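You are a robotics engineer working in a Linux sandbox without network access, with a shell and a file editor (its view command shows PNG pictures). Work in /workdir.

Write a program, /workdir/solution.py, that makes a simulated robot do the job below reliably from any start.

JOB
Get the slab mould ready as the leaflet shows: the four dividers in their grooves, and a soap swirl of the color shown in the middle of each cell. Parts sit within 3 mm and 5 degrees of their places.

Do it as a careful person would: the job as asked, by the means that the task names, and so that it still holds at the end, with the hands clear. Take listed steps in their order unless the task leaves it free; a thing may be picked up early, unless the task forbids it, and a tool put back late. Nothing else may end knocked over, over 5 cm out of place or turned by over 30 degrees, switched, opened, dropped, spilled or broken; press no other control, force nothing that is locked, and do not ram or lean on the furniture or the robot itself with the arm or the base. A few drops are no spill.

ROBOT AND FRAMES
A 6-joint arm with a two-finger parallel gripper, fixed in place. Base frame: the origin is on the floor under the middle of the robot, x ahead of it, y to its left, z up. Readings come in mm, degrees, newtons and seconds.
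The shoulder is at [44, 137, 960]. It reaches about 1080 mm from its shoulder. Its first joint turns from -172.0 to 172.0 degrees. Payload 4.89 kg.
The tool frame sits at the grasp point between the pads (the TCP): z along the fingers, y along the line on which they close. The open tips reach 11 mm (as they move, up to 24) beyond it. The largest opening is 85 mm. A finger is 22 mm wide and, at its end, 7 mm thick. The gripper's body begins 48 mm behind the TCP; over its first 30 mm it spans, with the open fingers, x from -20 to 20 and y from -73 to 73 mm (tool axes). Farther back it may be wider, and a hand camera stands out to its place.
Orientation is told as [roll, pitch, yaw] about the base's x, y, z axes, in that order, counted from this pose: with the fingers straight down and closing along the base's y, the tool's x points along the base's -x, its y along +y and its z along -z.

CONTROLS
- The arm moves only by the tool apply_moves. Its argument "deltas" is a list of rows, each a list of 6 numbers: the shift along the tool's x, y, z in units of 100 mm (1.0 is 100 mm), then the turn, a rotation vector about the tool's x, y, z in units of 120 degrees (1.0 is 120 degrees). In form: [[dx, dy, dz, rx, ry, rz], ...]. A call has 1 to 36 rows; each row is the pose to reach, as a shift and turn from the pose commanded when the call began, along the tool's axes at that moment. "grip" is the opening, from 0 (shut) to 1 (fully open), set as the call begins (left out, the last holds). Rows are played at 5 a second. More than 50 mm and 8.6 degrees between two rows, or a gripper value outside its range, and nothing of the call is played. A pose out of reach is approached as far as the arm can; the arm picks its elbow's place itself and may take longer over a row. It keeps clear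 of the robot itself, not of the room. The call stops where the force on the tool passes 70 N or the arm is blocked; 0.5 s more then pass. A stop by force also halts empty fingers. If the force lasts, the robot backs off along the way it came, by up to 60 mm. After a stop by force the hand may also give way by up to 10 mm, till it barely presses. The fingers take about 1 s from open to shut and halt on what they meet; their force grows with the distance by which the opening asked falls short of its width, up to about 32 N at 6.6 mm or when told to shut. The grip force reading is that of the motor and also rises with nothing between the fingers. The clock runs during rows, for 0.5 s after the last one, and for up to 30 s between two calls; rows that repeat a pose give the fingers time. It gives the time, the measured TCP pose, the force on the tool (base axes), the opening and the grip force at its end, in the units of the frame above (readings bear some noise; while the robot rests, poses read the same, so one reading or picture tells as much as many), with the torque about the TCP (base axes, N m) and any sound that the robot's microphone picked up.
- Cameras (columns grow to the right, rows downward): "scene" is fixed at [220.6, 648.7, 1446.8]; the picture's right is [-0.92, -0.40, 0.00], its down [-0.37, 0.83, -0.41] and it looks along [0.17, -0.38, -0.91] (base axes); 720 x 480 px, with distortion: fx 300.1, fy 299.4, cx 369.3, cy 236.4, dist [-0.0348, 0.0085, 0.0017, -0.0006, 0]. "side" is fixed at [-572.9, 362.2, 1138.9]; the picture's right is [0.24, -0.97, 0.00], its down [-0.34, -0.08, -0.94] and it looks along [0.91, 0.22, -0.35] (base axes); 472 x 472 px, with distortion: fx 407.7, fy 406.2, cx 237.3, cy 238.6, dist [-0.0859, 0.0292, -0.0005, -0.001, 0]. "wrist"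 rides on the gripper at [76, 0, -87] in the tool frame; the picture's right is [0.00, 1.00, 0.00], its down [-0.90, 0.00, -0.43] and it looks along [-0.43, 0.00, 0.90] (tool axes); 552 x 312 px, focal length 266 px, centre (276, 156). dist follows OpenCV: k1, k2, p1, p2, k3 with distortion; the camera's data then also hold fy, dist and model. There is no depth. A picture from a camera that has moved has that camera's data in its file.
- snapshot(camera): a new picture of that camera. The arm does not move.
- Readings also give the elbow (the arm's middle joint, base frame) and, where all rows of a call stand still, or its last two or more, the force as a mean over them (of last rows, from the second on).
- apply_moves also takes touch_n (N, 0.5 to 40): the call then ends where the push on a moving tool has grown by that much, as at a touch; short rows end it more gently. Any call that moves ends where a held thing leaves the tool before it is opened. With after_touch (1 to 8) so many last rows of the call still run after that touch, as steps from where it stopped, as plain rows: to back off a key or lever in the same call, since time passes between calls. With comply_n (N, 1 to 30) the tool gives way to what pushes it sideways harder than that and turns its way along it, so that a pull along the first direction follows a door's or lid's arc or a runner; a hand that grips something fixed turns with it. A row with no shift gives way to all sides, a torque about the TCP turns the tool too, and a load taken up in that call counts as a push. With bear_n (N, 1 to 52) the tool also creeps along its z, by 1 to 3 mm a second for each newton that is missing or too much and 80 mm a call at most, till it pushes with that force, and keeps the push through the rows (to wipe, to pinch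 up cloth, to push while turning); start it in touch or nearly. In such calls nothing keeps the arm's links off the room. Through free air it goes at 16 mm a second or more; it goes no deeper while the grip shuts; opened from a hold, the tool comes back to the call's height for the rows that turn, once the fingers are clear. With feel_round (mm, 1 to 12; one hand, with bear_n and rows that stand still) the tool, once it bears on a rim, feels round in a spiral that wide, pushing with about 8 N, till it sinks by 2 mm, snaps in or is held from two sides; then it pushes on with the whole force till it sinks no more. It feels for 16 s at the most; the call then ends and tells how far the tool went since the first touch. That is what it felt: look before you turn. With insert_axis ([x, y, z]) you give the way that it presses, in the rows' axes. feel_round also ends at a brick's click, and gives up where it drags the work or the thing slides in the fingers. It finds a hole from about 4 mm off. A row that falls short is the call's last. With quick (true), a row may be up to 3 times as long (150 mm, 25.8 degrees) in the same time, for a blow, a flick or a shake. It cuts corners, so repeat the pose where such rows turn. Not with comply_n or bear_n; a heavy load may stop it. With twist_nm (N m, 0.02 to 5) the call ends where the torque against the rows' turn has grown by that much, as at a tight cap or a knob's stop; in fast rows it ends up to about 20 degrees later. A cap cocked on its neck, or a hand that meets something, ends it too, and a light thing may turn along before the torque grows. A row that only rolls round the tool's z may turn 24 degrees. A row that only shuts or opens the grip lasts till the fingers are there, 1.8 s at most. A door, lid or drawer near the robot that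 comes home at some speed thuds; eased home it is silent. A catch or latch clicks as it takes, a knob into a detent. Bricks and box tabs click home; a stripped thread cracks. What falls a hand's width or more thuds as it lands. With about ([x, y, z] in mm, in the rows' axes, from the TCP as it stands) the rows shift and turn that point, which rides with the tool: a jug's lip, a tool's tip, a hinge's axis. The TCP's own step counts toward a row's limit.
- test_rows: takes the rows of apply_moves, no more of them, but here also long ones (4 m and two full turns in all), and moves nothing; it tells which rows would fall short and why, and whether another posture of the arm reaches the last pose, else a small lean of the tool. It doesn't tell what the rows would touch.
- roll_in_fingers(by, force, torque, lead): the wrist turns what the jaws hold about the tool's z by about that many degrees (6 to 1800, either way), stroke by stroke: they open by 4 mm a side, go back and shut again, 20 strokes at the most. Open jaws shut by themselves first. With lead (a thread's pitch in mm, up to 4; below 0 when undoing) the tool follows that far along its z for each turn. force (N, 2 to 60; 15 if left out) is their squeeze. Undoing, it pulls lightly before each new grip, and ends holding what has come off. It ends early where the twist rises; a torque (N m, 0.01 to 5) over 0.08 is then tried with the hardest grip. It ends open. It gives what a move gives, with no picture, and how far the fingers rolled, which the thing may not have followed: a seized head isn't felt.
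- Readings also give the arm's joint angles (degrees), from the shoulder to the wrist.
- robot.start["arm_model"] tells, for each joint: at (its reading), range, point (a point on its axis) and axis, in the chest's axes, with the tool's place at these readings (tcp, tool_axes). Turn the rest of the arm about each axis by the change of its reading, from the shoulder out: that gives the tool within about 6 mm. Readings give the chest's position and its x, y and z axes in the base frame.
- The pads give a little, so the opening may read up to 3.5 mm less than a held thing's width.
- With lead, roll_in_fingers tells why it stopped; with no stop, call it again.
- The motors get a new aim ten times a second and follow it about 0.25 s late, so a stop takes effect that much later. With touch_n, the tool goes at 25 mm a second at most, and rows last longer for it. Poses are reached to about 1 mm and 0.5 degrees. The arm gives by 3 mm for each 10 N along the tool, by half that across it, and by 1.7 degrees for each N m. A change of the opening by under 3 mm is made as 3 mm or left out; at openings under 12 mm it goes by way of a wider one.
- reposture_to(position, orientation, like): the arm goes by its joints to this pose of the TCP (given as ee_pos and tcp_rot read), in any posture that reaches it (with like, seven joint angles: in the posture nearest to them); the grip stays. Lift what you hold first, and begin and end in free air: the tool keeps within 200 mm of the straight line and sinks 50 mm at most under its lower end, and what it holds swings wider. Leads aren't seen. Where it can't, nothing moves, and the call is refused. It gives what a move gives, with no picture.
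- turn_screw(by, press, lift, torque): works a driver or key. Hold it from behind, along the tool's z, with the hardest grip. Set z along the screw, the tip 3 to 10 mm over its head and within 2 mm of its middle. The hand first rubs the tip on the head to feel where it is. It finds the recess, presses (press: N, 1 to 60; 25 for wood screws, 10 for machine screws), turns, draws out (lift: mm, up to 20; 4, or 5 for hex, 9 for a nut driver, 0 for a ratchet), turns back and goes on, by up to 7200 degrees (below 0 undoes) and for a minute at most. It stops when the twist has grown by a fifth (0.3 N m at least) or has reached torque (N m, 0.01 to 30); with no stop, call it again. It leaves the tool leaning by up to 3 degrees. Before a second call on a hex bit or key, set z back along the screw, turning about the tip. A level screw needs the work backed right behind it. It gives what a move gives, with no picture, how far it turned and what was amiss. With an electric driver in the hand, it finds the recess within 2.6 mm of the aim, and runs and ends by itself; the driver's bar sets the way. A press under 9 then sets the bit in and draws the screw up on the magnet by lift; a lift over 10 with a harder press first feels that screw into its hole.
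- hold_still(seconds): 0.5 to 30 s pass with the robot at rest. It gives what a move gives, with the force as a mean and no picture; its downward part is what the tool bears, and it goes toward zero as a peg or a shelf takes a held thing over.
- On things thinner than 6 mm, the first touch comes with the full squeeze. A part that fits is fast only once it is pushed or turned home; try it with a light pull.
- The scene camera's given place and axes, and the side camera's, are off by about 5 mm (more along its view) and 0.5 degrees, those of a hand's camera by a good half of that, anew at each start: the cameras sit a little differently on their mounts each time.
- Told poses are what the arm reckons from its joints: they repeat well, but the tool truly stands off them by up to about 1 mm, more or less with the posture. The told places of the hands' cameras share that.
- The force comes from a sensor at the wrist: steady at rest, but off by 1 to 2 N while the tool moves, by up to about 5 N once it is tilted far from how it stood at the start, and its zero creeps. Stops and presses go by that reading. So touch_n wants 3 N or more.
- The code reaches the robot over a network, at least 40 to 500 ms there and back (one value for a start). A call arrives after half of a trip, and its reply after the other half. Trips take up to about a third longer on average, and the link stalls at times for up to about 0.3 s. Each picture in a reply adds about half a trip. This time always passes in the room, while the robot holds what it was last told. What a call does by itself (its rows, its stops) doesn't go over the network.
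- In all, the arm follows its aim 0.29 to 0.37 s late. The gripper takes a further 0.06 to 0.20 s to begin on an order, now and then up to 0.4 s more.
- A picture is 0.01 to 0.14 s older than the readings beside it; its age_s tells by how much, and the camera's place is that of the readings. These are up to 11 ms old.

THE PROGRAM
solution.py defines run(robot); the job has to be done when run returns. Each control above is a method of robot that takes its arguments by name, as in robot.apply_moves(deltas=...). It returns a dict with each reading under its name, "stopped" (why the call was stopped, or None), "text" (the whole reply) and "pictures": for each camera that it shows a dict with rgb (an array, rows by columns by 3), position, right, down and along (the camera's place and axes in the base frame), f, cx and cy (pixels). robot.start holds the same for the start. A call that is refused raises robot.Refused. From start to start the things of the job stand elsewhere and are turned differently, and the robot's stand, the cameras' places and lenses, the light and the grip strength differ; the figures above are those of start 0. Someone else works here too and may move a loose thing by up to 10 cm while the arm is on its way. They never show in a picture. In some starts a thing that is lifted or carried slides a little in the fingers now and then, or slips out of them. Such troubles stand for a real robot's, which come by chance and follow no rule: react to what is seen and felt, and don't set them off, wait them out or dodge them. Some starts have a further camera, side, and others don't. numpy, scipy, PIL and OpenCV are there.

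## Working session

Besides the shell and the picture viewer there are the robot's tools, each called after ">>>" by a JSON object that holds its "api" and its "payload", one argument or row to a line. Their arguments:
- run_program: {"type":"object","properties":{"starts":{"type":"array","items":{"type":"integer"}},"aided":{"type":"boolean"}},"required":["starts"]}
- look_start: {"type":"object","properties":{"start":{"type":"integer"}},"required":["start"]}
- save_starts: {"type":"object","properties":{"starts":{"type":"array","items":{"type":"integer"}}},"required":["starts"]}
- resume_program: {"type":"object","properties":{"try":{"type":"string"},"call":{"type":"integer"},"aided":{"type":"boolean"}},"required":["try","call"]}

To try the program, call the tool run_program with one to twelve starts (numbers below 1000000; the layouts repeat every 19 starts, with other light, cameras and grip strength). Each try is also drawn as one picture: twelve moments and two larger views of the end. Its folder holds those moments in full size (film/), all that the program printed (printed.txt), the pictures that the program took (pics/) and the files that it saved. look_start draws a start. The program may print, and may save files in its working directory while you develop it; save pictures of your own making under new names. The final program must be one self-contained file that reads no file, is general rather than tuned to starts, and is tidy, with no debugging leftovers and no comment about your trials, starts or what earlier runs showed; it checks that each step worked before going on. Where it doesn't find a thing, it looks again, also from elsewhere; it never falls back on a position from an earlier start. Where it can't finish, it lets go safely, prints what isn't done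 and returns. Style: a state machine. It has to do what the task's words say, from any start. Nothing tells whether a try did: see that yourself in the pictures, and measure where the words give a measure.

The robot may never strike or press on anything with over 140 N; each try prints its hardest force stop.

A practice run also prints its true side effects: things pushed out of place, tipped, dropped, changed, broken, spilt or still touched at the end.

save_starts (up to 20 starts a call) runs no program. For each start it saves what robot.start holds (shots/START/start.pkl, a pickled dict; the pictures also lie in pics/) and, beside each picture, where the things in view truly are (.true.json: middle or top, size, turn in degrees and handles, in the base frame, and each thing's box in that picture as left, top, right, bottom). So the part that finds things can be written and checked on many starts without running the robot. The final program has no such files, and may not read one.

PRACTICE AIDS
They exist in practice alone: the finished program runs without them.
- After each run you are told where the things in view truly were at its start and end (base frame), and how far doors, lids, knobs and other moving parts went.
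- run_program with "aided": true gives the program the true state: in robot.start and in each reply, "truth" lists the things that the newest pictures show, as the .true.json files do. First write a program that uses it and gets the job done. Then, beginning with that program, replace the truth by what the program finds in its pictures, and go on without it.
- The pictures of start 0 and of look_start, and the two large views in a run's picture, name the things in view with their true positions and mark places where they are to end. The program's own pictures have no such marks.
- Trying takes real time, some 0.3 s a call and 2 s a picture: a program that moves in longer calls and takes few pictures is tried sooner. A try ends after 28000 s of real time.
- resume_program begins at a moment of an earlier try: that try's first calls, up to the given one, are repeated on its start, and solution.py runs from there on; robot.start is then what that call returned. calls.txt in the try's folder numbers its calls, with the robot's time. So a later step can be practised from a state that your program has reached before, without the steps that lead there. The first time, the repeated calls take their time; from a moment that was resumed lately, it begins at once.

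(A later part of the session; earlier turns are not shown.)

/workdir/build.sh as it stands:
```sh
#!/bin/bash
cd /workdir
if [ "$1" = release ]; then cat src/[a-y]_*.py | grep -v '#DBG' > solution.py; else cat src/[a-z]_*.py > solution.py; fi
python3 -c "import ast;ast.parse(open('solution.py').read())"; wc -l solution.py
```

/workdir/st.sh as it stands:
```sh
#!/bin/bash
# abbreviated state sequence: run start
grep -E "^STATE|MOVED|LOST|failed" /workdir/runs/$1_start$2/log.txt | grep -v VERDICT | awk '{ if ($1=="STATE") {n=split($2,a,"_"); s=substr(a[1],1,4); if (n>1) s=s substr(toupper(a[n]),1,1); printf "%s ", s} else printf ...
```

>>> {"api": "run_program", "payload": {
  "starts": [30,45,35,25,43,48,49,50],
  "aided": true
}}

```text
start 30: the program ran to its end; ended at 626 s after 261 calls; force stops 0; side effects: none; picture: runs/037_start30/film.png
truly, at the start (base frame, mm): slab mould middle [296.0, 682.0, 758.0], turned -83.0 degrees; long divider middle [9.0, 680.0, 766.0], turned 75.0 degrees; short divider middle [-88.0, 706.0, 766.0], turned 75.0 degrees; long divider middle [57.0, 668.0, 766.0], turned 75.0 degrees; short divider middle [-39.0, 693.0, 766.0], turned 75.0 degrees; red soap swirl middle [480.0, 572.0, 757.0], turned -99.0 degrees; yellow soap swirl middle [466.0, 638.0, 757.0], turned 121.0 degrees; green soap swirl middle [501.0, 721.0, 757.0], turned -5.0 degrees; yellow soap swirl middle [559.0, 628.0, 757.0], turned 42.0 degrees; green soap swirl middle [573.0, 709.0, 757.0], turned 89.0 degrees; red soap swirl middle [545.0, 555.0, 757.0], turned 136.0 degrees; green soap swirl middle [634.0, 699.0, 757.0], turned -177.0 degrees; red soap swirl middle [612.0, 545.0, 757.0], turned -130.0 degrees; yellow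 soap swirl middle [628.0, 623.0, 757.0], turned -83.0 degrees; swirl board middle [558.0, 632.0, 743.0], turned -9.0 degrees
truly, at the end (base frame, mm): slab mould middle [296.0, 682.0, 758.0], turned -83.0 degrees; long divider middle [266.0, 678.0, 771.0], turned 97.0 degrees; short divider middle [301.0, 645.0, 771.0], turned 7.0 degrees; long divider middle [325.0, 685.0, 771.0], turned 97.0 degrees; short divider middle [291.0, 719.0, 771.0], turned 7.0 degrees; red soap swirl middle [237.0, 674.0, 762.0], turned -134.0 degrees; yellow soap swirl middle [244.0, 601.0, 762.0], turned 75.0 degrees; green soap swirl middle [227.0, 747.0, 762.0], turned -50.0 degrees; yellow soap swirl middle [286.0, 754.0, 762.0], turned 3.0 degrees; green soap swirl middle [297.0, 681.0, 762.0], turned 50.0 degrees; red soap swirl middle [346.0, 762.0, 762.0], turned 106.0 degrees; green soap swirl middle [363.0, 616.0, 762.0], turned 149.0 degrees; red soap swirl middle [305.0, 608.0, 762.0], turned -155.0 degrees; yellow soap swirl middle [355.0, 689.0, 762.0], turned -119.0 degrees; swirl board middle [558.0, 632.0, 743.0], turned -9.0 degrees; slab mould leaflet middle [342.0, 1001.0, 873.0], turned 3.0 degrees
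XLOST VERDICT dividers [1. 0. 0.] swirls [1.7 0.  0. ]
The mould is ready: four dividers and nine swirls are in place.

start 45: the program ran to its end; ended at 596 s after 286 calls; force stops 0; side effects: none; picture: runs/037_start45/film.png
truly, at the start (base frame, mm): slab mould middle [655.0, 322.0, 758.0], turned -150.0 degrees; long divider middle [427.0, 527.0, 766.0], turned 63.0 degrees; short divider middle [337.0, 572.0, 766.0], turned 63.0 degrees; long divider middle [472.0, 505.0, 766.0], turned 63.0 degrees; short divider middle [382.0, 550.0, 766.0], turned 63.0 degrees; red soap swirl middle [723.0, 96.0, 757.0], turned -142.0 degrees; yellow soap swirl middle [774.0, 140.0, 757.0], turned -95.0 degrees; green soap swirl middle [820.0, 203.0, 757.0], turned -53.0 degrees; yellow soap swirl middle [819.0, 82.0, 757.0], turned -1.0 degrees; green soap swirl middle [884.0, 131.0, 757.0], turned 46.0 degrees; red soap swirl middle [758.0, 39.0, 757.0], turned 93.0 degrees; green soap swirl middle [922.0, 82.0, 757.0], turned 140.0 degrees; red soap swirl middle [800.0, -14.0, 757.0], turned -173.0 degrees; yellow soap swirl middle [865.0, 31.0, 757.0], turned -126.0 degrees; swirl board middle [821.0, 86.0, 743.0], turned -52.0 degrees
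truly, at the end (base frame, mm): slab mould middle [655.0, 322.0, 758.0], turned -150.0 degrees; long divider middle [640.0, 348.0, 771.0], turned 30.0 degrees; short divider middle [623.0, 304.0, 771.0], turned -60.0 degrees; long divider middle [670.0, 296.0, 771.0], turned 30.0 degrees; short divider middle [687.0, 340.0, 771.0], turned -60.0 degrees; red soap swirl middle [625.0, 375.0, 762.0], turned 163.0 degrees; yellow soap swirl middle [562.0, 339.0, 762.0], turned -161.0 degrees; green soap swirl middle [689.0, 411.0, 762.0], turned -121.0 degrees; yellow soap swirl middle [719.0, 360.0, 762.0], turned -59.0 degrees; green soap swirl middle [655.0, 321.0, 762.0], turned -15.0 degrees; red soap swirl middle [591.0, 286.0, 762.0], turned 68.0 degrees; green soap swirl middle [620.0, 235.0, 762.0], turned 83.0 degrees; red soap swirl middle [749.0, 307.0, 762.0], turned 133.0 degrees; yellow soap swirl middle [684.0, 272.0, 762.0], turned 180.0 degrees; slab mould leaflet middle [869.0, 576.0, 873.0], turned -60.0 degrees; swirl board middle [821.0, 86.0, 743.0], turned -52.0 degrees
  FORCESTOP stopped in row 5: the held thing left the tool; the commande 43.9 [455.7, 473.6, 816.1] [0.0, -0.1, -0.3] {'touch_n': 12.0}
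  FORCESTOP stopped in row 8: the held thing left the tool; the commande 357.6 [652.0, 196.3, 832.9] [-0.3, -0.3, 0.3] {}
XLOST VERDICT dividers [0.5 0.  0. ] swirls [2.3 0.  0. ]
The mould is ready: four dividers and nine swirls are in place.

start 35: the program ran to its end; ended at 707 s after 295 calls; force stops 0; side effects: none; picture: runs/037_start35/film.png
truly, at the start (base frame, mm): slab mould middle [342.0, 593.0, 758.0], turned 6.0 degrees; long divider middle [20.0, 533.0, 766.0], turned 101.0 degrees; short divider middle [-78.0, 514.0, 766.0], turned 101.0 degrees; long divider middle [69.0, 543.0, 766.0], turned 101.0 degrees; short divider middle [-29.0, 524.0, 766.0], turned 101.0 degrees; red soap swirl middle [544.0, 454.0, 757.0], turned -101.0 degrees; yellow soap swirl middle [554.0, 521.0, 757.0], turned -54.0 degrees; green soap swirl middle [570.0, 602.0, 757.0], turned -7.0 degrees; yellow soap swirl middle [625.0, 507.0, 757.0], turned 40.0 degrees; green soap swirl middle [641.0, 588.0, 757.0], turned 87.0 degrees; red soap swirl middle [609.0, 435.0, 757.0], turned 134.0 degrees; green soap swirl middle [702.0, 575.0, 757.0], turned -179.0 degrees; red soap swirl middle [675.0, 423.0, 757.0], turned -132.0 degrees; yellow soap swirl middle [693.0, 500.0, 757.0], turned -85.0 degrees
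truly, at the end (base frame, mm): slab mould middle [341.0, 593.0, 758.0], turned 6.0 degrees; long divider middle [345.0, 563.0, 771.0], turned 6.0 degrees; short divider middle [304.0, 589.0, 771.0], turned 96.0 degrees; long divider middle [338.0, 623.0, 771.0], turned 6.0 degrees; short divider middle [379.0, 597.0, 771.0], turned 96.0 degrees; red soap swirl middle [263.0, 644.0, 762.0], turned -39.0 degrees; yellow soap swirl middle [269.0, 583.0, 762.0], turned 11.0 degrees; green soap swirl middle [275.0, 525.0, 762.0], turned 54.0 degrees; yellow soap swirl middle [336.0, 651.0, 762.0], turned 102.0 degrees; green soap swirl middle [342.0, 592.0, 762.0], turned 149.0 degrees; red soap swirl middle [348.0, 533.0, 762.0], turned -161.0 degrees; green soap swirl middle [409.0, 660.0, 762.0], turned -115.0 degrees; red soap swirl middle [415.0, 600.0, 762.0], turned -61.0 degrees; yellow soap swirl middle [423.0, 540.0, 762.0], turned -24.0 degrees; slab mould leaflet middle [440.0, 874.0, 873.0], turned 9.0 degrees; swirl board middle [624.0, 511.0, 743.0], turned -11.0 degrees
XLOST VERDICT dividers [1.2 0.  0. ] swirls [2.8 0.  0. ]
The mould is ready: four dividers and nine swirls are in place.

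start 25: the program ran to its end; ended at 549 s after 273 calls; force stops 0; side effects: none; picture: runs/037_start25/film.png
truly, at the start (base frame, mm): slab mould middle [262.0, 585.0, 758.0], turned 175.0 degrees; long divider middle [1.0, 533.0, 766.0], turned 99.0 degrees; short divider middle [-98.0, 518.0, 766.0], turned 99.0 degrees; long divider middle [51.0, 541.0, 766.0], turned 99.0 degrees; short divider middle [-48.0, 526.0, 766.0], turned 99.0 degrees; red soap swirl middle [459.0, 481.0, 757.0], turned -6.0 degrees; yellow soap swirl middle [491.0, 528.0, 757.0], turned -57.0 degrees; green soap swirl middle [464.0, 613.0, 755.0], turned -18.0 degrees; yellow soap swirl middle [562.0, 511.0, 757.0], turned 37.0 degrees; green soap swirl middle [582.0, 590.0, 757.0], turned 84.0 degrees; red soap swirl middle [530.0, 437.0, 757.0], turned -24.0 degrees; green soap swirl middle [679.0, 551.0, 757.0], turned 17.0 degrees; red soap swirl middle [662.0, 435.0, 755.0], turned 39.0 degrees; yellow soap swirl middle [629.0, 500.0, 757.0], turned -88.0 degrees
truly, at the end (base frame, mm): slab mould middle [262.0, 584.0, 758.0], turned 175.0 degrees; long divider middle [259.0, 554.0, 771.0], turned -4.0 degrees; short divider middle [224.0, 587.0, 771.0], turned 85.0 degrees; long divider middle [264.0, 614.0, 771.0], turned -4.0 degrees; short divider middle [299.0, 582.0, 771.0], turned 85.0 degrees; red soap swirl middle [192.0, 649.0, 762.0], turned 44.0 degrees; yellow soap swirl middle [188.0, 589.0, 762.0], turned -14.0 degrees; green soap swirl middle [184.0, 530.0, 762.0], turned 79.0 degrees; yellow soap swirl middle [266.0, 644.0, 762.0], turned 88.0 degrees; green soap swirl middle [261.0, 584.0, 762.0], turned 131.0 degrees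; red soap swirl middle [257.0, 525.0, 762.0], turned 32.0 degrees; green soap swirl middle [340.0, 639.0, 762.0], turned 69.0 degrees; red soap swirl middle [335.0, 578.0, 762.0], turned 135.0 degrees; yellow soap swirl middle [330.0, 517.0, 762.0], turned -60.0 degrees; divider board middle [-24.0, 530.0, 749.0], turned 9.0 degrees; swirl board middle [561.0, 515.0, 743.0], turned -14.0 degrees
XLOST VERDICT dividers [1.2 0.  0. ] swirls [1.9 0.  0. ]
The mould is ready: four dividers and nine swirls are in place.

start 43: the program ran to its end; ended at 624 s after 282 calls; force stops 0; side effects: none; picture: runs/037_start43/film.png
truly, at the start (base frame, mm): slab mould middle [615.0, 338.0, 758.0], turned -129.0 degrees; long divider middle [416.0, 517.0, 766.0], turned 37.0 degrees; short divider middle [357.0, 597.0, 766.0], turned 37.0 degrees; long divider middle [446.0, 476.0, 766.0], turned 37.0 degrees; short divider middle [387.0, 557.0, 766.0], turned 37.0 degrees; red soap swirl middle [761.0, 118.0, 757.0], turned -170.0 degrees; yellow soap swirl middle [791.0, 165.0, 757.0], turned -79.0 degrees; green soap swirl middle [818.0, 242.0, 757.0], turned 16.0 degrees; yellow soap swirl middle [850.0, 122.0, 757.0], turned 15.0 degrees; green soap swirl middle [899.0, 188.0, 757.0], turned 62.0 degrees; red soap swirl middle [816.0, 69.0, 757.0], turned -130.0 degrees; green soap swirl middle [980.0, 100.0, 755.0], turned 101.0 degrees; red soap swirl middle [918.0, 21.0, 755.0], turned 137.0 degrees; yellow soap swirl middle [909.0, 86.0, 757.0], turned -110.0 degrees; swirl board middle [851.0, 126.0, 743.0], turned -36.0 degrees
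truly, at the end (base frame, mm): slab mould middle [615.0, 338.0, 758.0], turned -129.0 degrees; long divider middle [592.0, 357.0, 771.0], turned 51.0 degrees; short divider middle [592.0, 309.0, 771.0], turned -39.0 degrees; long divider middle [639.0, 319.0, 771.0], turned 51.0 degrees; short divider middle [639.0, 367.0, 771.0], turned -39.0 degrees; red soap swirl middle [568.0, 377.0, 762.0], turned 152.0 degrees; yellow soap swirl middle [523.0, 318.0, 762.0], turned -127.0 degrees; green soap swirl middle [615.0, 433.0, 762.0], turned -27.0 degrees; yellow soap swirl middle [662.0, 395.0, 762.0], turned -30.0 degrees; green soap swirl middle [615.0, 338.0, 762.0], turned 18.0 degrees; red soap swirl middle [569.0, 281.0, 762.0], turned -166.0 degrees; green soap swirl middle [614.0, 244.0, 762.0], turned 99.0 degrees; red soap swirl middle [707.0, 358.0, 762.0], turned 134.0 degrees; yellow soap swirl middle [661.0, 301.0, 762.0], turned -146.0 degrees; divider board middle [402.0, 537.0, 749.0], turned -53.0 degrees; slab mould leaflet middle [957.0, 452.0, 873.0], turned -40.0 degrees
XLOST VERDICT dividers [0.8 0.  0. ] swirls [1.7 0.  0. ]
The mould is ready: four dividers and nine swirls are in place.

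start 48: the program ran to its end; ended at 571 s after 281 calls; force stops 0; side effects: none; picture: runs/037_start48/film.png
truly, at the start (base frame, mm): slab mould middle [505.0, 270.0, 758.0], turned -38.0 degrees; long divider middle [273.0, 446.0, 766.0], turned 45.0 degrees; short divider middle [202.0, 517.0, 766.0], turned 45.0 degrees; long divider middle [308.0, 411.0, 766.0], turned 45.0 degrees; short divider middle [237.0, 481.0, 766.0], turned 45.0 degrees; red soap swirl middle [572.0, 36.0, 757.0], turned 114.0 degrees; yellow soap swirl middle [619.0, 70.0, 757.0], turned -87.0 degrees; green soap swirl middle [677.0, 129.0, 757.0], turned -40.0 degrees; yellow soap swirl middle [672.0, 20.0, 757.0], turned 7.0 degrees; green soap swirl middle [729.0, 79.0, 757.0], turned 54.0 degrees; red soap swirl middle [619.0, -32.0, 757.0], turned 101.0 degrees; green soap swirl middle [774.0, 35.0, 757.0], turned 148.0 degrees; red soap swirl middle [668.0, -78.0, 757.0], turned -165.0 degrees; yellow soap swirl middle [725.0, -23.0, 757.0], turned -118.0 degrees; swirl board middle [673.0, 24.0, 743.0], turned -44.0 degrees; slab mould leaflet middle [774.0, 472.0, 873.0], turned -59.0 degrees
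truly, at the end (base frame, mm): slab mould middle [504.0, 270.0, 758.0], turned -38.0 degrees; long divider middle [486.0, 246.0, 771.0], turned -38.0 degrees; short divider middle [475.0, 292.0, 771.0], turned 52.0 degrees; long divider middle [523.0, 293.0, 771.0], turned -38.0 degrees; short divider middle [534.0, 247.0, 771.0], turned 52.0 degrees; red soap swirl middle [484.0, 362.0, 762.0], turned 176.0 degrees; yellow soap swirl middle [446.0, 315.0, 762.0], turned -16.0 degrees; green soap swirl middle [409.0, 268.0, 762.0], turned 9.0 degrees; yellow soap swirl middle [541.0, 316.0, 762.0], turned 67.0 degrees; green soap swirl middle [504.0, 269.0, 762.0], turned 111.0 degrees; red soap swirl middle [467.0, 223.0, 762.0], turned 169.0 degrees; green soap swirl middle [599.0, 270.0, 762.0], turned -153.0 degrees; red soap swirl middle [562.0, 223.0, 762.0], turned -96.0 degrees; yellow soap swirl middle [524.0, 176.0, 762.0], turned -56.0 degrees; swirl board middle [673.0, 24.0, 743.0], turned -44.0 degrees; slab mould leaflet middle [774.0, 472.0, 873.0], turned -59.0 degrees
XLOST VERDICT dividers [0.9 0.  0. ] swirls [1.8 0.  0. ]
The mould is ready: four dividers and nine swirls are in place.

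start 49: the program ran to its end; ended at 558 s after 276 calls; force stops 0; side effects: none; picture: runs/037_start49/film.png
truly, at the start (base frame, mm): slab mould middle [296.0, 682.0, 758.0], turned -83.0 degrees; long divider middle [9.0, 680.0, 766.0], turned 75.0 degrees; short divider middle [-88.0, 706.0, 766.0], turned 75.0 degrees; long divider middle [57.0, 668.0, 766.0], turned 75.0 degrees; short divider middle [-39.0, 693.0, 766.0], turned 75.0 degrees; red soap swirl middle [480.0, 572.0, 757.0], turned -99.0 degrees; yellow soap swirl middle [466.0, 638.0, 757.0], turned 121.0 degrees; green soap swirl middle [501.0, 721.0, 757.0], turned -5.0 degrees; yellow soap swirl middle [559.0, 628.0, 757.0], turned 42.0 degrees; green soap swirl middle [573.0, 709.0, 757.0], turned 89.0 degrees; red soap swirl middle [545.0, 555.0, 757.0], turned 136.0 degrees; green soap swirl middle [634.0, 699.0, 757.0], turned -177.0 degrees; red soap swirl middle [612.0, 545.0, 757.0], turned -130.0 degrees; yellow soap swirl middle [628.0, 623.0, 757.0], turned -83.0 degrees; swirl board middle [558.0, 632.0, 743.0], turned -9.0 degrees
truly, at the end (base frame, mm): slab mould middle [296.0, 682.0, 758.0], turned -83.0 degrees; long divider middle [266.0, 678.0, 771.0], turned 97.0 degrees; short divider middle [300.0, 645.0, 771.0], turned 7.0 degrees; long divider middle [325.0, 686.0, 771.0], turned 97.0 degrees; short divider middle [292.0, 719.0, 771.0], turned 7.0 degrees; red soap swirl middle [235.0, 674.0, 762.0], turned -135.0 degrees; yellow soap swirl middle [244.0, 601.0, 762.0], turned 82.0 degrees; green soap swirl middle [226.0, 748.0, 762.0], turned -52.0 degrees; yellow soap swirl middle [287.0, 755.0, 762.0], turned 4.0 degrees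; green soap swirl middle [295.0, 682.0, 762.0], turned 50.0 degrees; red soap swirl middle [304.0, 609.0, 762.0], turned 87.0 degrees; green soap swirl middle [363.0, 616.0, 762.0], turned 145.0 degrees; red soap swirl middle [346.0, 763.0, 762.0], turned -156.0 degrees; yellow soap swirl middle [354.0, 688.0, 762.0], turned -112.0 degrees; swirl board middle [558.0, 632.0, 743.0], turned -9.0 degrees; slab mould leaflet middle [342.0, 1001.0, 873.0], turned 3.0 degrees
XLOST VERDICT dividers [0.8 0.  0. ] swirls [2. 0. 0.]
The mould is ready: four dividers and nine swirls are in place.

start 50: the program ran to its end; ended at 555 s after 268 calls; force stops 0; side effects: none; picture: runs/037_start50/film.png
truly, at the start (base frame, mm): slab mould middle [300.0, 596.0, 758.0], turned 3.0 degrees; long divider middle [-31.0, 585.0, 766.0], turned 77.0 degrees; short divider middle [-128.0, 609.0, 766.0], turned 77.0 degrees; long divider middle [18.0, 574.0, 766.0], turned 77.0 degrees; short divider middle [-79.0, 597.0, 766.0], turned 77.0 degrees; red soap swirl middle [471.0, 444.0, 755.0], turned 173.0 degrees; yellow soap swirl middle [526.0, 504.0, 757.0], turned -51.0 degrees; green soap swirl middle [538.0, 586.0, 757.0], turned -4.0 degrees; yellow soap swirl middle [598.0, 494.0, 757.0], turned 43.0 degrees; green soap swirl middle [610.0, 575.0, 757.0], turned 90.0 degrees; red soap swirl middle [585.0, 421.0, 757.0], turned 137.0 degrees; green soap swirl middle [671.0, 566.0, 757.0], turned -176.0 degrees; red soap swirl middle [652.0, 412.0, 757.0], turned -129.0 degrees; yellow soap swirl middle [666.0, 490.0, 757.0], turned -82.0 degrees; swirl board middle [596.0, 498.0, 743.0], turned -8.0 degrees
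truly, at the end (base frame, mm): slab mould middle [300.0, 596.0, 758.0], turned 3.0 degrees; long divider middle [301.0, 567.0, 771.0], turned 3.0 degrees; short divider middle [263.0, 595.0, 771.0], turned 92.0 degrees; long divider middle [298.0, 627.0, 771.0], turned 3.0 degrees; short divider middle [337.0, 598.0, 771.0], turned 92.0 degrees; red soap swirl middle [223.0, 653.0, 762.0], turned -81.0 degrees; yellow soap swirl middle [226.0, 592.0, 762.0], turned 3.0 degrees; green soap swirl middle [229.0, 533.0, 762.0], turned 47.0 degrees; yellow soap swirl middle [297.0, 655.0, 762.0], turned 105.0 degrees; green soap swirl middle [300.0, 596.0, 762.0], turned 154.0 degrees; red soap swirl middle [302.0, 537.0, 762.0], turned -156.0 degrees; green soap swirl middle [371.0, 659.0, 762.0], turned -118.0 degrees; red soap swirl middle [373.0, 599.0, 762.0], turned -60.0 degrees; yellow soap swirl middle [377.0, 539.0, 762.0], turned -23.0 degrees; swirl board middle [596.0, 498.0, 743.0], turned -8.0 degrees; slab mould leaflet middle [270.0, 945.0, 873.0], turned -18.0 degrees
XLOST VERDICT dividers [1.1 0.  0. ] swirls [1.5 0.  0. ]
The mould is ready: four dividers and nine swirls are in place.
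```

```bash
cd /workdir && cat t_acc.py; python3 t_acc.py 37; for s in 30 45 35 25 43 48 49 50; do echo == $s; ./st.sh 037 $s; done; grep -E "calibrated|in hand|standing|cell|lowered" runs/037_start35/log.txt | cut -c1-160
```

```text
from dev import *
run=int(sys.argv[1])
for d in sorted(glob.glob(f'runs/{run:03d}_start*')):
    t=open(d+'/log.txt').read(); m=info(run,int(d.split('start')[1]))[1]
    a=np.array([np.array(g.split(),float) for g in re.findall(r'  cell \(.*?\) \w+ \[(.*?)\]',t)])
    b=np.array([np.array(g.split(','),float) for g in re.findall(r'standing \(array\(\[(.*?)\]',t)])
    print(d[-2:],m[[0,1,3]].round(),'inspect mean',a[:,:2].mean(0).round(1),'sd',a[:,:2].std(0).round(1),'max',np.hypot(*a[:,:2].T).max().round(1),'| held',b[:,:2].mean(0).round(1),np.hypot(*b[:,:2].T).max().round(1),len(a),len(b))
25 [261. 585.  -5.] inspect mean [-0.3 -0.5] sd [0.5 0.6] max 1.3 | held [-0.4  0.3] 1.9 9 9
30 [296. 681. -83.] inspect mean [-0.2 -0.6] sd [0.6 0.3] max 1.3 | held [-0.1 -0.3] 0.9 9 9
35 [342. 593.   6.] inspect mean [ 0.5 -0.7] sd [0.3 0.6] max 1.9 | held [ 0.6 -0.2] 1.2 10 10
43 [ 616.  338. -129.] inspect mean [-0.3  0.5] sd [0.4 0.4] max 1.5 | held [-0.3  0. ] 1.3 9 9
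45 [ 655.  322. -150.] inspect mean [-0.   0.3] sd [0.4 0.5] max 1.2 | held [0.  0.2] 1.0 9 9
48 [505. 270. -38.] inspect mean [-0.2 -0.4] sd [0.4 0.4] max 1.1 | held [ 0.1 -0.3] 0.9 9 9
49 [296. 682. -83.] inspect mean [-0.6 -0.1] sd [0.4 0.4] max 1.5 | held [-0.3 -0.2] 0.8 9 9
50 [300. 596.   3.] inspect mean [ 0.1 -0.3] sd [0.4 0.5] max 1.1 | held [0.2 0.7] 6.3 9 9
== 30
surv caliC insp D D D D chooS seekS S S S S S S S S S <MOULD> chooS fini 
== 45
surv caliC insp fetcD reco <LOST> D D D D chooS seekS S S S chooS fetcS takeS setS loseS <LOST> insp S S S S S S chooS fini 
== 35
surv caliC insp D D D D chooS seekS S chooS seekS S S S S S S S S S chooS fini 
== 25
surv caliC insp D D D D chooS seekS S chooS seekS S chooS seekS S S S S S S S chooS fini 
== 43
surv caliC insp D D D D chooS seekS S chooS fetcS takeS <grasp> fetcS <swirl> S S S S S S chooS fetcS takeS restS fetcS takeS setS insp S chooS fini 
== 48
surv caliC insp D D D D chooS seekS S chooS fetcS takeS <grasp> fetcS <swirl> S S S S S S S S chooS fini 
== 49
surv caliC insp D D D D chooS seekS S S S S S chooS fetcS takeS <grasp> fetcS <swirl> chooS seekS S S S S chooS fini 
== 50
surv caliC insp D D D D chooS seekS S S S S S S S S S chooS fini 
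  calibrated [-3.56 -3.57 -7.39  0.27 -0.44 -0.06] [342.09 593.17 777.     6.23] 0.22 [1.   0.97 1.03]
  in hand [ 0.1  0.  18.5] (array([-0.2, -0.1, 18.7]), 1.0) 29.5 [(array([ 0.8,  0.2, 18.4]), 0)]
  lowered [-0.   0.2 -0.6] 29.5
  standing (array([ 1. ,  0.5, -0.2]), 0.4)
  cell (-74.0, 60.0) red [ 0.9 -0.1 -0.2] 0.5 0.97
  in hand [ 0.2  0.  17.7] (array([ 0.4, -0. , 17.6]), 1.0) 30.0 [(array([ 1.1, -0.3, 16.4]), 0)]
  lowered [ 0.1  0.  -0.7] 30.0
  standing (array([ 0.9, -0.5, -0.1]), 0.6)
  cell (-74.0, 0.0) yellow [ 0.5 -1.1 -0. ] 1.1 0.95
  in hand [-0.4  0.  18.3] (array([ 0.3, -0.1, 18.3]), 0.8) 29.5 [(array([ 1.1,  0.1, 17.8]), 0)]
  lowered [-0.  -0.  -0.6] 29.5
  standing (array([ 0.4, -0.8, -0.1]), 0.3)
  cell (-74.0, -60.0) green [ 0.3 -1.9 -0.1] 0.4 0.97
  in hand [-0.2 -0.  17.6] (array([-1.3, -0.1, 17.8]), 0.6) 29.5 [(array([-0.1,  0. , 17.3]), 0)]
  lowered [-0.1  0.  -0.6] 29.5
  standing (array([ 0.1,  0.7, -0.2]), 0.6)
  cell (-74.0, -60.0) green [ 0.   0.2 -0. ] 0.4 0.97
  in hand [ 0.1 -0.  17.9] (array([ 0.5, -0.2, 18. ]), 0.9) 29.5 [(array([ 1. ,  0.3, 17.5]), 0)]
  lowered [ 0.1 -0.  -0.5] 29.5
  standing (array([ 0.7, -0.8, -0.2]), 0.7)
  cell (0.0, 60.0) yellow [ 0.8 -1.3  0. ] 0.9 0.93
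  in hand [-0.2 -0.  17.9] (array([-0.2, -0.1, 17.8]), 0.4) 30.0 [(array([ 1. ,  0.5, 17.7]), 0)]
  lowered [ 0.  -0.1 -0.8] 30.0
  standing (array([ 0.4, -0.6, -0.1]), 0.8)
  cell (0.0, 0.0) green [ 0.1 -0.9 -0.1] 0.5 0.98
  in hand [-0.2 -0.  18.3] (array([ 0. , -0.1, 18.4]), 1.3) 29.5 [(array([ 0.3,  0.4, 18.2]), 0)]
  lowered [-0.  -0.1  0.3] 29.5
  standing (array([ 0.1,  0. , -0.1]), 0.4)
  cell (0.0, -60.0) red [ 0.2 -0.6 -0. ] 2.4 0.97
  in hand [ 0.6 -0.  18.5] (array([ 0.3, -0.2, 18.7]), 0.7) 30.0 [(array([ 1.3,  0. , 18.1]), 0)]
  lowered [-0.  -0.1 -0.6] 30.0
  standing (array([ 0.9, -0.2, -0.2]), 0.9)
  cell (74.0, 60.0) green [ 0.7 -0.2 -0.2] 0.3 0.97
  in hand [ 0.9 -0.  17.7] (array([ 0.9, -0.2, 17.6]), 0.7) 30.0 [(array([ 2.3,  0. , 17.4]), 0)]
  lowered [-0.   0.1 -1. ] 30.0
  standing (array([ 0.3,  0. , -0.1]), 0.4)
  cell (74.0, 0.0) red [ 0.4 -0.4 -0. ] 0.3 0.98
  in hand [ 0.1  0.  18.2] (array([-0. , -0. , 18.3]), 1.4) 29.5 [(array([ 0.9,  0.2, 16.5]), 1)]
  lowered [ 0.2  0.  -1.2] 29.5
  standing (array([ 1. , -0.6,  0.1]), 0.5)
  cell (74.0, -60.0) yellow [ 0.9 -0.9 -0.1] 2.0 0.98
```

```bash
cd /workdir && sed -n 60,200p src/c_mould.py; cat src/d_stray.py src/f_grips.py
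```

```text
def rim_edges(view, pose, reach):
    points, normals, outer = rim_model()
    outward = normals @ turn(UP * pose[3]).T
    steps, profiles, uv, across = edge_profiles(
        view, placed(pose, points), np.cross(UP, outward), outward, reach)
    rise = slope(profiles)
    warming = slope(tints(profiles)[0])
    strength = np.where(outer[:, None], (rise[..., 2] - rise[..., 0]) * (warming < -0.02),
                        -rise[..., 2] * (warming > 0.02))
    offset, height = peaks(steps, strength)
    against_table = ((local(pose, view.origin) - points) * normals).sum(1) < -5
    good = (height > np.where(outer, 7.0, 14.0)) & (against_table | ~outer)
    return Edges(points[good], (uv + offset[:, None] * across)[good], across[good])


def fit_mould(view, pose, reaches=(10, 5, 3, 2), least=0.62):
    """The mould's exact pose near the given one and the edges that show it, or None.

    Of the seam that should be in the picture, at least the given share has to be found."""
    for reach in reaches:
        edges = rim_edges(view, pose, reach)
        if len(edges.points) < 40:
            return None
        pose = least_squares(lambda p: np.r_[misfit(view, p, edges), 0.3 * (p[2] - RIM)],
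                             pose, loss="cauchy", f_scale=reach / 6).x
    near = np.abs(misfit(view, pose, edges)) < 0.7
    on_ends = np.abs(edges.points[:, 0]) >= WALL_HALF[0]
    points, _, outer = rim_model()
    due = np.isfinite(view.colours(placed(pose, points[~outer]))).all(1).sum()
    found = (near & (np.abs(edges.points[:, :2]) <= WALL_HALF).all(1)).sum()
    if near.mean() < 0.7 or min((near & on_ends).sum(), (near & ~on_ends).sum()) < 12 or found < least * due:
        return None
    return pose, Edges(*(field[near] for field in edges))


def calibrate(sights):
    """The hand camera's mount error from (view, mould pose, edges) of one resting mould.

    Returns the mount, the mould's pose and the worst view's misfit in pixels."""
    def misfits(x):
        for view, _, _ in sights:
            view.remount(x[3:])
        pose = np.array([x[0], x[1], RIM, x[2]])
        return [misfit(view, pose, edges) for view, _, edges in sights]

    first = np.r_[sights[0][1][[0, 1, 3]], np.zeros(6)]
    x = least_squares(lambda x: np.concatenate(misfits(x) + [x[3:] / MOUNT_SPREAD]), first,
                      loss="soft_l1", f_scale=0.4).x
    return x[3:], np.array([x[0], x[1], RIM, x[2]]), max(np.median(np.abs(m)) for m in misfits(x))


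def colour_balance(view):
    """Channel gains that make the table, the coolest of the greys in a picture, come out neutral."""
    colours = cv2.blur(view.rgb, (5, 5))[::3, ::3].reshape(-1, 3)
    warmth, redness = tints(colours)
    grey = (np.abs(warmth) < 0.4) & (np.abs(redness) < 0.15) & (np.abs(colours[:, 1] - 150) < 80)
    table = colours[grey & (np.abs(warmth - np.percentile(warmth[grey], 15)) < 0.02)].mean(0)
    return table.mean() / table


# ---------------------------------------------------------------- a divider that has fallen

# Its axes run along its length, through its thickness and up to its top edge.
Plate = namedtuple("Plate", "centre axes")
NOTCH = {"long": (PITCH[0] / 2, 1.0), "short": (PITCH[1] / 2, -1.0)}     # station, and which edge


class LineMap:
    """The straight edges of a view, and for each direction how near a pixel is to one."""

    def __init__(self, view, mould):
        self.view, self.mould = view, mould
        shown = np.isfinite(view.rgb[..., 0])
        image = np.nan_to_num(130.0 * np.log(view.rgb / 45.0 + 1.0)).clip(0, 255).astype(np.uint8)
        detector = cv2.createLineSegmentDetector(cv2.LSD_REFINE_STD, 0.7, 0.7, 0.7)
        lines = np.concatenate([detector.detect(image[..., k].copy())[0] for k in (0, 2)])
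        lines = lines.reshape(-1, 2, 2)
        col, row = lines.mean(1).astype(int).T
        self.shown = cv2.erode(shown.astype(np.uint8), disc(3), borderValue=0) > 0
        lines = lines[self.shown[row.clip(0, shown.shape[0] - 1), col.clip(0, shown.shape[1] - 1)]]
        way = lines[:, 1] - lines[:, 0]
        angles, lengths = np.degrees(np.arctan2(way[:, 1], way[:, 0])), np.hypot(*way.T)
        self.near = np.zeros((18, *shown.shape), np.float32)
        for k in range(18):
            blank = np.ones(shown.shape, np.uint8)
            fitting = (np.abs(wrap(angles - 10 * k, 180)) < 6 + 100 / lengths) & (lengths > 5)
            cv2.polylines(blank, list(np.round(lines[fitting]).astype(np.int32)), False, 0)
            self.near[k] = np.exp(-cv2.distanceTransform(blank, cv2.DIST_L2, 3).clip(0, 9) ** 2 / 8)
        ends = (lines[lengths > 28] - view.middle) / view.focal
        self.rays = unit(np.concatenate([ends, np.ones((len(ends), 2, 1))], 2) @ view.axes.T)
        smooth = cv2.blur(view.rgb, (3, 3))
        warmth, shade = tints(smooth)[0], smooth[..., 1]
        grey = np.abs(warmth) < 0.2
        self.paint = {"long": warmth < -0.25, "short": grey & (shade < 1.2 * np.median(shade[grey]))}

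    def cells(self, points):
        """Row and column of each point, and whether the picture shows it."""
        col, row = np.moveaxis(np.round(self.view.project(points)).astype(int), -1, 0)
        row, col = row.clip(0, self.shown.shape[0] - 1), col.clip(0, self.shown.shape[1] - 1)
        return row, col, self.shown[row, col] & ~self.behind_wall(points)

    def behind_wall(self, points):
        rays = self.view.origin - points
        over = points + rays * np.maximum(RIM - points[..., 2:], 0) / rays[..., 2:]
        here, there = (beyond_wall(self.mould, places) for places in (points, over))
        return (here > WALL) & (there < WALL) | (here < -LINER) & (there > -LINER)

    def support(self, points, tangents):
        """How well edges through points are borne out, and whether the picture shows them."""
        row, col, shown = self.cells(points)
        way = self.view.project(points + tangents) - self.view.project(points)
        k = np.round(np.degrees(np.arctan2(way[..., 1], way[..., 0])) / 10).astype(int) % 18
        return self.near[k, row, col] * shown, shown

    def painted(self, points, kind):
        row, col, shown = self.cells(points)
        return shown & self.paint[kind][row, col], shown


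def share(pairs):
    """The mean over all views and the last axis of (value, shown) pairs, where shown."""
    values, shown = (sum(field.sum(-1) for field in fields) for fields in zip(*pairs))
    return values / (shown + 0.05 * len(pairs) * pairs[0][0].shape[-1])


def lines_in_space(maps):
    """Middles and directions of the nearly level edges low over the table that the views agree on."""
    middles, ways = [], []
    for a, b in combinations(maps, 2):
        planes = [unit(np.cross(m.rays[:, 0], m.rays[:, 1])) for m in (a, b)]
        way = np.cross(planes[0][:, None], planes[1][None])
        sharp, way = np.linalg.norm(way, axis=2) > 0.15, unit(way + 1e-12)
        offset = b.view.origin - a.view.origin
        ends_a = a.view.origin + a.rays[:, None] * (
            (planes[1] @ offset)[:, None] / np.einsum("ikc,jc->ijk", a.rays, planes[1]))[..., None]
        ends_b = b.view.origin - b.rays[None] * (
            (planes[0] @ offset)[:, None, None] / np.einsum("jkc,ic->ijk", b.rays, planes[0]))[..., None]
        ends = np.concatenate([ends_a, ends_b], 2)
        spans = np.sort((ends * way[:, :, None]).sum(3).reshape(*sharp.shape, 2, 2))
        good = (sharp & (spans[..., 1].min(2) - spans[..., 0].max(2) > 20) & (np.abs(way[..., 2]) < 0.5)
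                & (np.abs(ends[..., 2] - TABLE - 48) < 54).all(2) & (np.ptp(spans, axis=(2, 3)) < 240))
        middles.append(ends[good].mean(1))
        ways.append(way[good])
    return np.concatenate(middles), np.concatenate(ways)


def plate_outline(kind):
    """Points and outward normals of a divider's long edges, its ends and its notches."""
    half, (station, side) = LENGTH[kind] / 2, NOTCH[kind]
    return [np.array(part).transpose(1, 0, 2) for part in (
        [((t, 0, s * TALL / 2), (0, 0, s)) for s in (-1, 1) for t in np.linspace(6 - half, half - 6, 14)],
        [((s * half, 0, t), (s, 0, 0)) for s in (-1, 1) for t in (-14, -5, 5, 14)],
        [((s * station, 0, side * t), (s, 0, 0)) for s in (-1, 1) for t in (5, 10, 15)])]


def silhouette(points, normals, eye):
    """Moves points of the outline to the face of the divider that bounds it as seen from eye."""
    rays = points - eye
    return points - np.sign(rays[..., 1] * (rays * normals).sum(-1))[..., None] * (0, THICK / 2, 0)


def plate_scores(maps, kind, centres, axes):
    """How well each of many poses fits the views: outline, notches, and a plain face within."""
    def posed(vectors):
        return np.einsum("nij,kj->nki", axes, vectors)

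    def facing(pairs):
        return share([(value * weight, shown * weight) for (value, shown), weight in zip(pairs, weights)])

    weights = [np.clip(4 * np.abs((unit(centres - m.view.origin) * axes[:, :, 1]).sum(1, keepdims=True))
                       - 0.4, 0.02, 1) for m in maps]
    eyes = [np.einsum("ni,nij->nj", m.view.origin - centres, axes) for m in maps]
    edges, ends, notches = (
        [m.support(centres[:, None] + np.einsum("nij,nkj->nki", axes, silhouette(points, normals, eye[:, None])),
                   posed(np.cross(normals, (0, 1, 0)))) for m, eye in zip(maps, eyes)]
        for points, normals in plate_outline(kind))
    face = centres[:, None] + posed([(t * LENGTH[kind], 0, z) for z in (-9, 0, 9)
                                     for t in (-0.45, -0.3, -0.08, 0.08, 0.3, 0.45)])
    paint = facing([m.painted(face, kind) for m in maps])
    lined = facing([m.support(face, axes[:, None, :, 0]) for m in maps])
    return (0.45 * share(edges) + 0.3 * facing(ends) + 0.25 * facing(notches)) * paint ** 1.5 * (1 - 0.3 * lined)


def plates_along(maps, kind, middle, way):
    """The best poses, top up and top down, with a long edge on the given line."""
    shifts = np.arange(-84.0, 85.0, 4.0)
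    side = unit(np.cross(UP, way))
    ups = np.array([turn(way * roll) @ side for roll in range(0, 360, 8)])
    points = middle + np.arange(-110.0, 111.0, 10.0)[:, None] * way + TALL * ups[:, None]
    other = share([m.support(points, way) for m in maps])
    other *= share([m.painted(points - TALL / 2 * ups[:, None], kind) for m in maps])
    other *= middle[2] + TALL * ups[:, 2] > TABLE - 4
    poses = [(middle + shift * way + TALL / 2 * up, np.c_[way, np.cross(sign * up, way), sign * up])
             for up in ups[np.argsort(-other)[:4]] for sign in (-1, 1) for shift in shifts]
    scores = plate_scores(maps, kind, *map(np.array, zip(*poses)))
    return scores.max(), Plate(*poses[scores.argmax()])


def refine_plate(views, kind, plate):
    """Fits a divider's pose to its outline in all views."""
    points, normals = np.concatenate(plate_outline(kind)[:2], 1)

    def moved(x):
        return Plate(plate.centre + x[:3], turn(x[3:]) @ plate.axes)

    def misfits(x):
        centre, axes = moved(x)
        return np.concatenate([((e.seen - view.project(centre + e.points @ axes.T)) * e.normals).sum(1)
                               for view, e in zip(views, outlines)] + [0.2 * x])

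    for reach in (4, 2):
        outlines = []
        for view in views:
            eye = (view.origin - plate.centre) @ plate.axes
            outer = silhouette(points, normals, eye)
            steps, profiles, uv, across = edge_profiles(
                view, plate.centre + outer @ plate.axes.T, np.cross(normals, (0, 1, 0)) @ plate.axes.T,
                normals @ plate.axes.T, reach)
            rise = slope(profiles)
            offset, height = peaks(steps, np.linalg.norm(rise, axis=2))
            good = height > 4.0
            # A narrow side is in shade: where it gets darker outward, the edge is that of the nearer face.
            darker = rise[np.arange(len(rise)), np.searchsorted(steps, offset)].sum(1) < 0
            outer[darker & (np.abs(normals @ plate.axes[2]) < 0.6), 1] = np.copysign(THICK / 2, eye[1])
            outlines.append(Edges(outer[good], (uv + offset[:, None] * across)[good], across[good]))
        plate = moved(least_squares(misfits, np.zeros(6), loss="cauchy", f_scale=reach / 4).x)
    return plate


def find_plates(views, kind, mould):
    """Dividers of a kind that several views show, in any pose: (score, plate), best first."""
    maps = [LineMap(view, mould) for view in views]
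    middles, ways = lines_in_space(maps)
    points = middles[:, None] + np.arange(-60.0, 61.0, 8.0)[:, None] * ways[:, None]
    scores = share([m.support(points, ways[:, None]) for m in maps])
    tried, found = [], []
    for k in np.argsort(-scores):
        if scores[k] > 0.35 and len(tried) < 150 and not any(
                np.abs(ways[k] @ way) > 0.9993 and gap(middles[k], middle) < 50
                and np.linalg.norm(np.cross(middles[k] - middle, way)) < 2.5 for middle, way in tried):
            tried.append((middles[k], ways[k]))
    for _, plate in sorted((plates_along(maps, kind, *line) for line in tried), key=lambda f: -f[0])[:14]:
        plate = refine_plate(views, kind, plate)
        both = np.array([plate.axes, plate.axes * [1, -1, -1]])
        scores = plate_scores(maps, kind, np.array([plate.centre] * 2), both)
        found.append((float(scores.max()), Plate(plate.centre, both[scores.argmax()])))
    found.sort(key=lambda f: -f[0])
    return [(score, plate) for k, (score, plate) in enumerate(found)
            if all(np.linalg.norm(plate.centre - other.centre) > 10 for _, other in found[:k])]


# ---------------------------------------------------------------- ways to take hold

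# place is the shallowest that the TCP may be for a hold; width is what the fingers then shut on.
Grip = namedtuple("Grip", "place axes opening width cost")
FINGER_THICK = 13.5             # from 5 mm over its tip
SCOOP_SLANT = 38.0              # of the fingers against a divider that they scoop up
SCOOP_PLAY = 6.5                # between its edge and the finger that goes under it
SWIRL_DEPTH = 18.0              # of a held swirl's middle, along the fingers


def hand_points(grip):
    """Points of the hand that may meet something as it takes a grip."""
    inner, depth = grip.opening / 2, tip_depth(grip.opening)
    fingers = [(x, y, depth) for x in range(-11, 12, 4) for y in np.linspace(inner + 7, grip.width / 2 + 1, 6)]
    fingers += [(x, inner + y, depth - up) for up in range(5, 42, 6) for x in (-11, 0, 11)
                for y in (0.0, 7.0, 10.5, FINGER_THICK)]
    links = [(inner + 25, -15), (58, -40), (62 + inner / 4, -50), (62 + inner / 4, -78)]
    body = [(x, y, z) for x in range(-20, 21, 5) for a, b in zip(links, links[1:]) for y, z in np.linspace(a, b, 6)]
    half = np.array(fingers + body + [(60, 20, -62), (100, 20, -70)], float)
    return grip.place + np.r_[half, half * [1, -1, 1]] @ grip.axes.T


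def wrist_spin(place, axes):
    """How far the last joint is from its middle, or infinity where the arm cannot take the pose."""
    spin = abs(Arm.parameters(place, axes)[6] - arm_posture(place, axes)[0])
    return spin if spin < 150 and in_reach(place + 30.0 * UP, axes) else np.inf


def cramping(place, axes):
    """How much too near the wrist would be to the robot's column."""
    return max(330.0 - gap(place - 242.0 * axes[:, 2], FIRST_AXIS), 0.0)


def upright_lean(axis):
    """The lean of the tool that stands up a swirl with this axis in the tool frame."""
    return -nearest_yaw(np.degrees(np.arctan2(axis[0], -axis[2])), 120.0, 360.0)


def swirl_grips(swirl):
    """Grips across a swirl's round side and, if it lies on that, by its ends."""
    grips = []
    for yaw in bearing(swirl.axis) + np.arange(0.0, 360.0, 10.0):
        askew = abs(heading(yaw + 90) @ swirl.axis)
        if 0.15 < askew < 0.96:
            continue
        for lean in range(-30, 37, 2):
            axes = tool_axes(yaw, leaning(yaw, lean))
            place = swirl.centre - (SWIRL_DEPTH + 0.08 * abs(lean)) * axes[:, 2]
            if askew > 0.5:
                width, cost = SWIRL_TALL, 125.0 + abs(lean)
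            else:
                width, cost = 2 * SWIRL_RADIUS, abs(upright_lean(swirl.axis @ axes)) + 100 * askew
            cost += 0.03 * wrist_spin(place, axes) + 0.2 * abs(lean)
            if cost < 200:
                offsets = product((0, -2, 2, -4, 4) if lean == 0 else (0,), (0,), (0, -14) if askew > 0.5 else (0,))
                grips += [Grip(place + axes @ off, axes, width + play, width, cost + 2 * (11 - play + np.abs(off).sum()))
                          for off, play in product(offsets, (11.0, 7.0, 4.5))]
    return grips


def plate_grips(kind, plate):
    """Grips along a divider: by the faces at its upper edge, and by its two long edges."""
    along = plate.axes[:, 0]
    down = unit(along * along[2] - UP)
    rise = plate.axes[:, 2] * -np.sign(plate.axes[:, 2] @ down)
    tilt = angle_between(rise, -down)
    forms = []
    for lean in [0, 10, 20, 30, 40] + [(tilt - 90) / 2, tilt - 90] * (tilt < 81):
        way = turn(along * lean * np.copysign(1, np.cross(rise, down) @ along)) @ down
        slant = tilt - lean
        sin, cos = np.sin(np.radians(slant)), np.cos(np.radians(slant))
        if lean >= 0 and -5 < slant < 40:
            forms.append(((TALL - 18.0 / cos) / 2 * rise + 2.0 * way, way, 20.0 + 18.0 * abs(sin / cos), THICK,
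                          0.6 * lean + 0.03 * slant ** 2))
        if -35 < lean <= 0 and slant > 45:
            forms += [(TALL / 2 * cos * way, way, TALL * sin + play, TALL * sin,
                       0.04 * (90 - slant) ** 2 - 0.6 * lean + 18 - play) for play in (18.0, 10.0)]
    return [Grip(plate.centre + station * along + tip - tip_depth(opening) * way,
                 np.c_[sign * along, np.cross(way, sign * along), way], opening, width, cost + 0.2 * abs(station))
            for tip, way, opening, width, cost in forms for sign in (-1, 1)
            for station in np.arange(-70.0, 71.0, 10.0) * LENGTH[kind] / 184.0]


def scoop_frame(plate):
    """For a divider that lies flat: its upward normal, and the way and the closing line of fingers that scoop it."""
    normal = plate.axes[:, 1] * np.sign(plate.axes[2, 1])
    slant = turn(np.cross(plate.axes[:, 2], normal) * SCOOP_SLANT)
    return normal, slant @ -plate.axes[:, 2], slant @ normal


def scoop_grips(plate):
    """Grips that bring one finger under the top edge of a divider that lies flat, the deeper the better."""
    normal, way, across = scoop_frame(plate)
    edge = plate.centre + TALL / 2 * plate.axes[:, 2] - THICK / 2 * normal
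    opening, grips = 40.0, []
    for sign, pitch, depth in product((-1, 1), range(-30, 31, 15), (21.0, 28.0)):
        axes = turn(across * pitch) @ np.c_[sign * np.cross(across, way), sign * across, way]
        place = (edge + (depth - 0.1 * abs(pitch)) * way + (opening / 2 - SCOOP_PLAY) * across
                 - tip_depth(opening) * axes[:, 2])
        cost = abs(pitch) + 0.2 * wrist_spin(place, axes) + 5 * cramping(place, axes) + 3 * (28.0 - depth)
        grips += [Grip(place + station * plate.axes[:, 0], axes, opening, opening, cost + abs(station))
                  for station in range(-24, 25, 4)]
    return grips


def shoving_grips(kind, plate):
    """Places for the shut fingers beyond an end of a divider, each with the way in which to push."""
    rise = np.copysign(1, plate.axes[2, 2]) * plate.axes[:, 2]
    grips = []
    for sign, level, aside in product((-1, 1), (-16.0, -4.0, 6.0), range(-10, 11, 2)):
        way = heading(bearing(sign * plate.axes[:, 0]))
        tip = (plate.centre - sign * LENGTH[kind] / 2 * plate.axes[:, 0] + level * rise
               - (FINGER_THICK + 5.0) * way + aside * np.cross(UP, way))
        axes = tool_axes(nearest_yaw(bearing(way) + 90, outward(tip)))
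        grips.append((Grip(tip + tip_depth(0.0) * UP, axes, 0.0, 0.0, abs(aside)), way))
    return grips
```

```bash
cd /workdir && ./build.sh release && cat > t_lint.py <<'EOF'
import ast,re,sys
src=open('solution.py').read(); tree=ast.parse(src)
words=re.findall(r'[A-Za-z_][A-Za-z_0-9]*',src)
from collections import Counter
c=Counter(words)
for n in ast.walk(tree):
    if isinstance(n,(ast.FunctionDef,ast.ClassDef)) and c[n.name]<2: print('unused def',n.name)
    if isinstance(n,ast.FunctionDef):
        st={x.id for x in ast.walk(n) if isinstance(x,ast.Name) and isinstance(x.ctx,ast.Store)}|{a.arg for a in n.args.args}
        ld={x.id for x in ast.walk(n) if isinstance(x,ast.Name) and isinstance(x.ctx,ast.Load)}
        u=st-ld-{'_','self'}
        if u: print('unused local',n.name,u)
for n in tree.body:
    if isinstance(n,ast.Assign):
        for x in ast.walk(n.targets[0]):
            if isinstance(x,ast.Name) and c[x.id]<2: print('unused const',x.id)
    if isinstance(n,(ast.Import,ast.ImportFrom)):
        for a in n.names:
            if c[a.asname or a.name]<2: print('unused import',a.name)
at=Counter((x.attr,type(x.ctx).__name__) for x in ast.walk(tree) if isinstance(x,ast.Attribute))
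print('write-only attrs',[a for a,k in at if k=='Store' and not at[(a,'Load')]])
print('long lines',[(i+1,len(l)) for i,l in enumerate(src.split('\n')) if len(l)>120])
print([l for l in src.split('\n') if re.search(r'truth|log\(|DBG|open\(|pickle|start \d|trial',l)])
EOF
python3 t_lint.py
```

```text
2020 solution.py
unused def force
unused local carry_divider {'arm'}
unused const GROOVE
write-only attrs []
long lines [(1048, 121), (1661, 122), (1674, 121), (1721, 121), (1924, 122), (1940, 122)]
['    r, g, b = np.moveaxis(np.log(np.maximum(rgb, 0) + 4.0), -1, 0)', '        image = np.nan_to_num(130.0 * np.log(view.rgb / 45.0 + 1.0)).clip(0, 255).astype(np.uint8)', '    white = np.log(cv2.remap(view.rgb[..., 2], uv[..., 0], uv[..., 1], cv2.INTER_LINEAR,']
```

>>> {"api": "look_start", "payload": {
  "start": 25
}}

```text
time: 0.0
ee_pos: [572.5, 127.3, 1028.0]
tcp_rot: [-0.1, 0.0, -0.1]
ft_force: [0.0, 0.0, 0.0]
torque: [0.0, 0.0, 0.0]
grip_width: 85.3
grasp_force: 0.1
joint angles: [-0.7, 4.8, 0.0, 102.0, 106.8, 90.1, -0.7]
elbow: [96.1, 6.9, 1383.1]
chest position: [-0.1, 0.2, 960.0]
chest axes: [[1.0, -0.0002, 0.0], [0.0002, 1.0, 0.0], [0.0, 0.0, 1.0]]
pictures: runs/038_start25/pics/000_scene.png, runs/038_start25/pics/000_wrist.png, runs/038_start25/pics/000_side.png
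```

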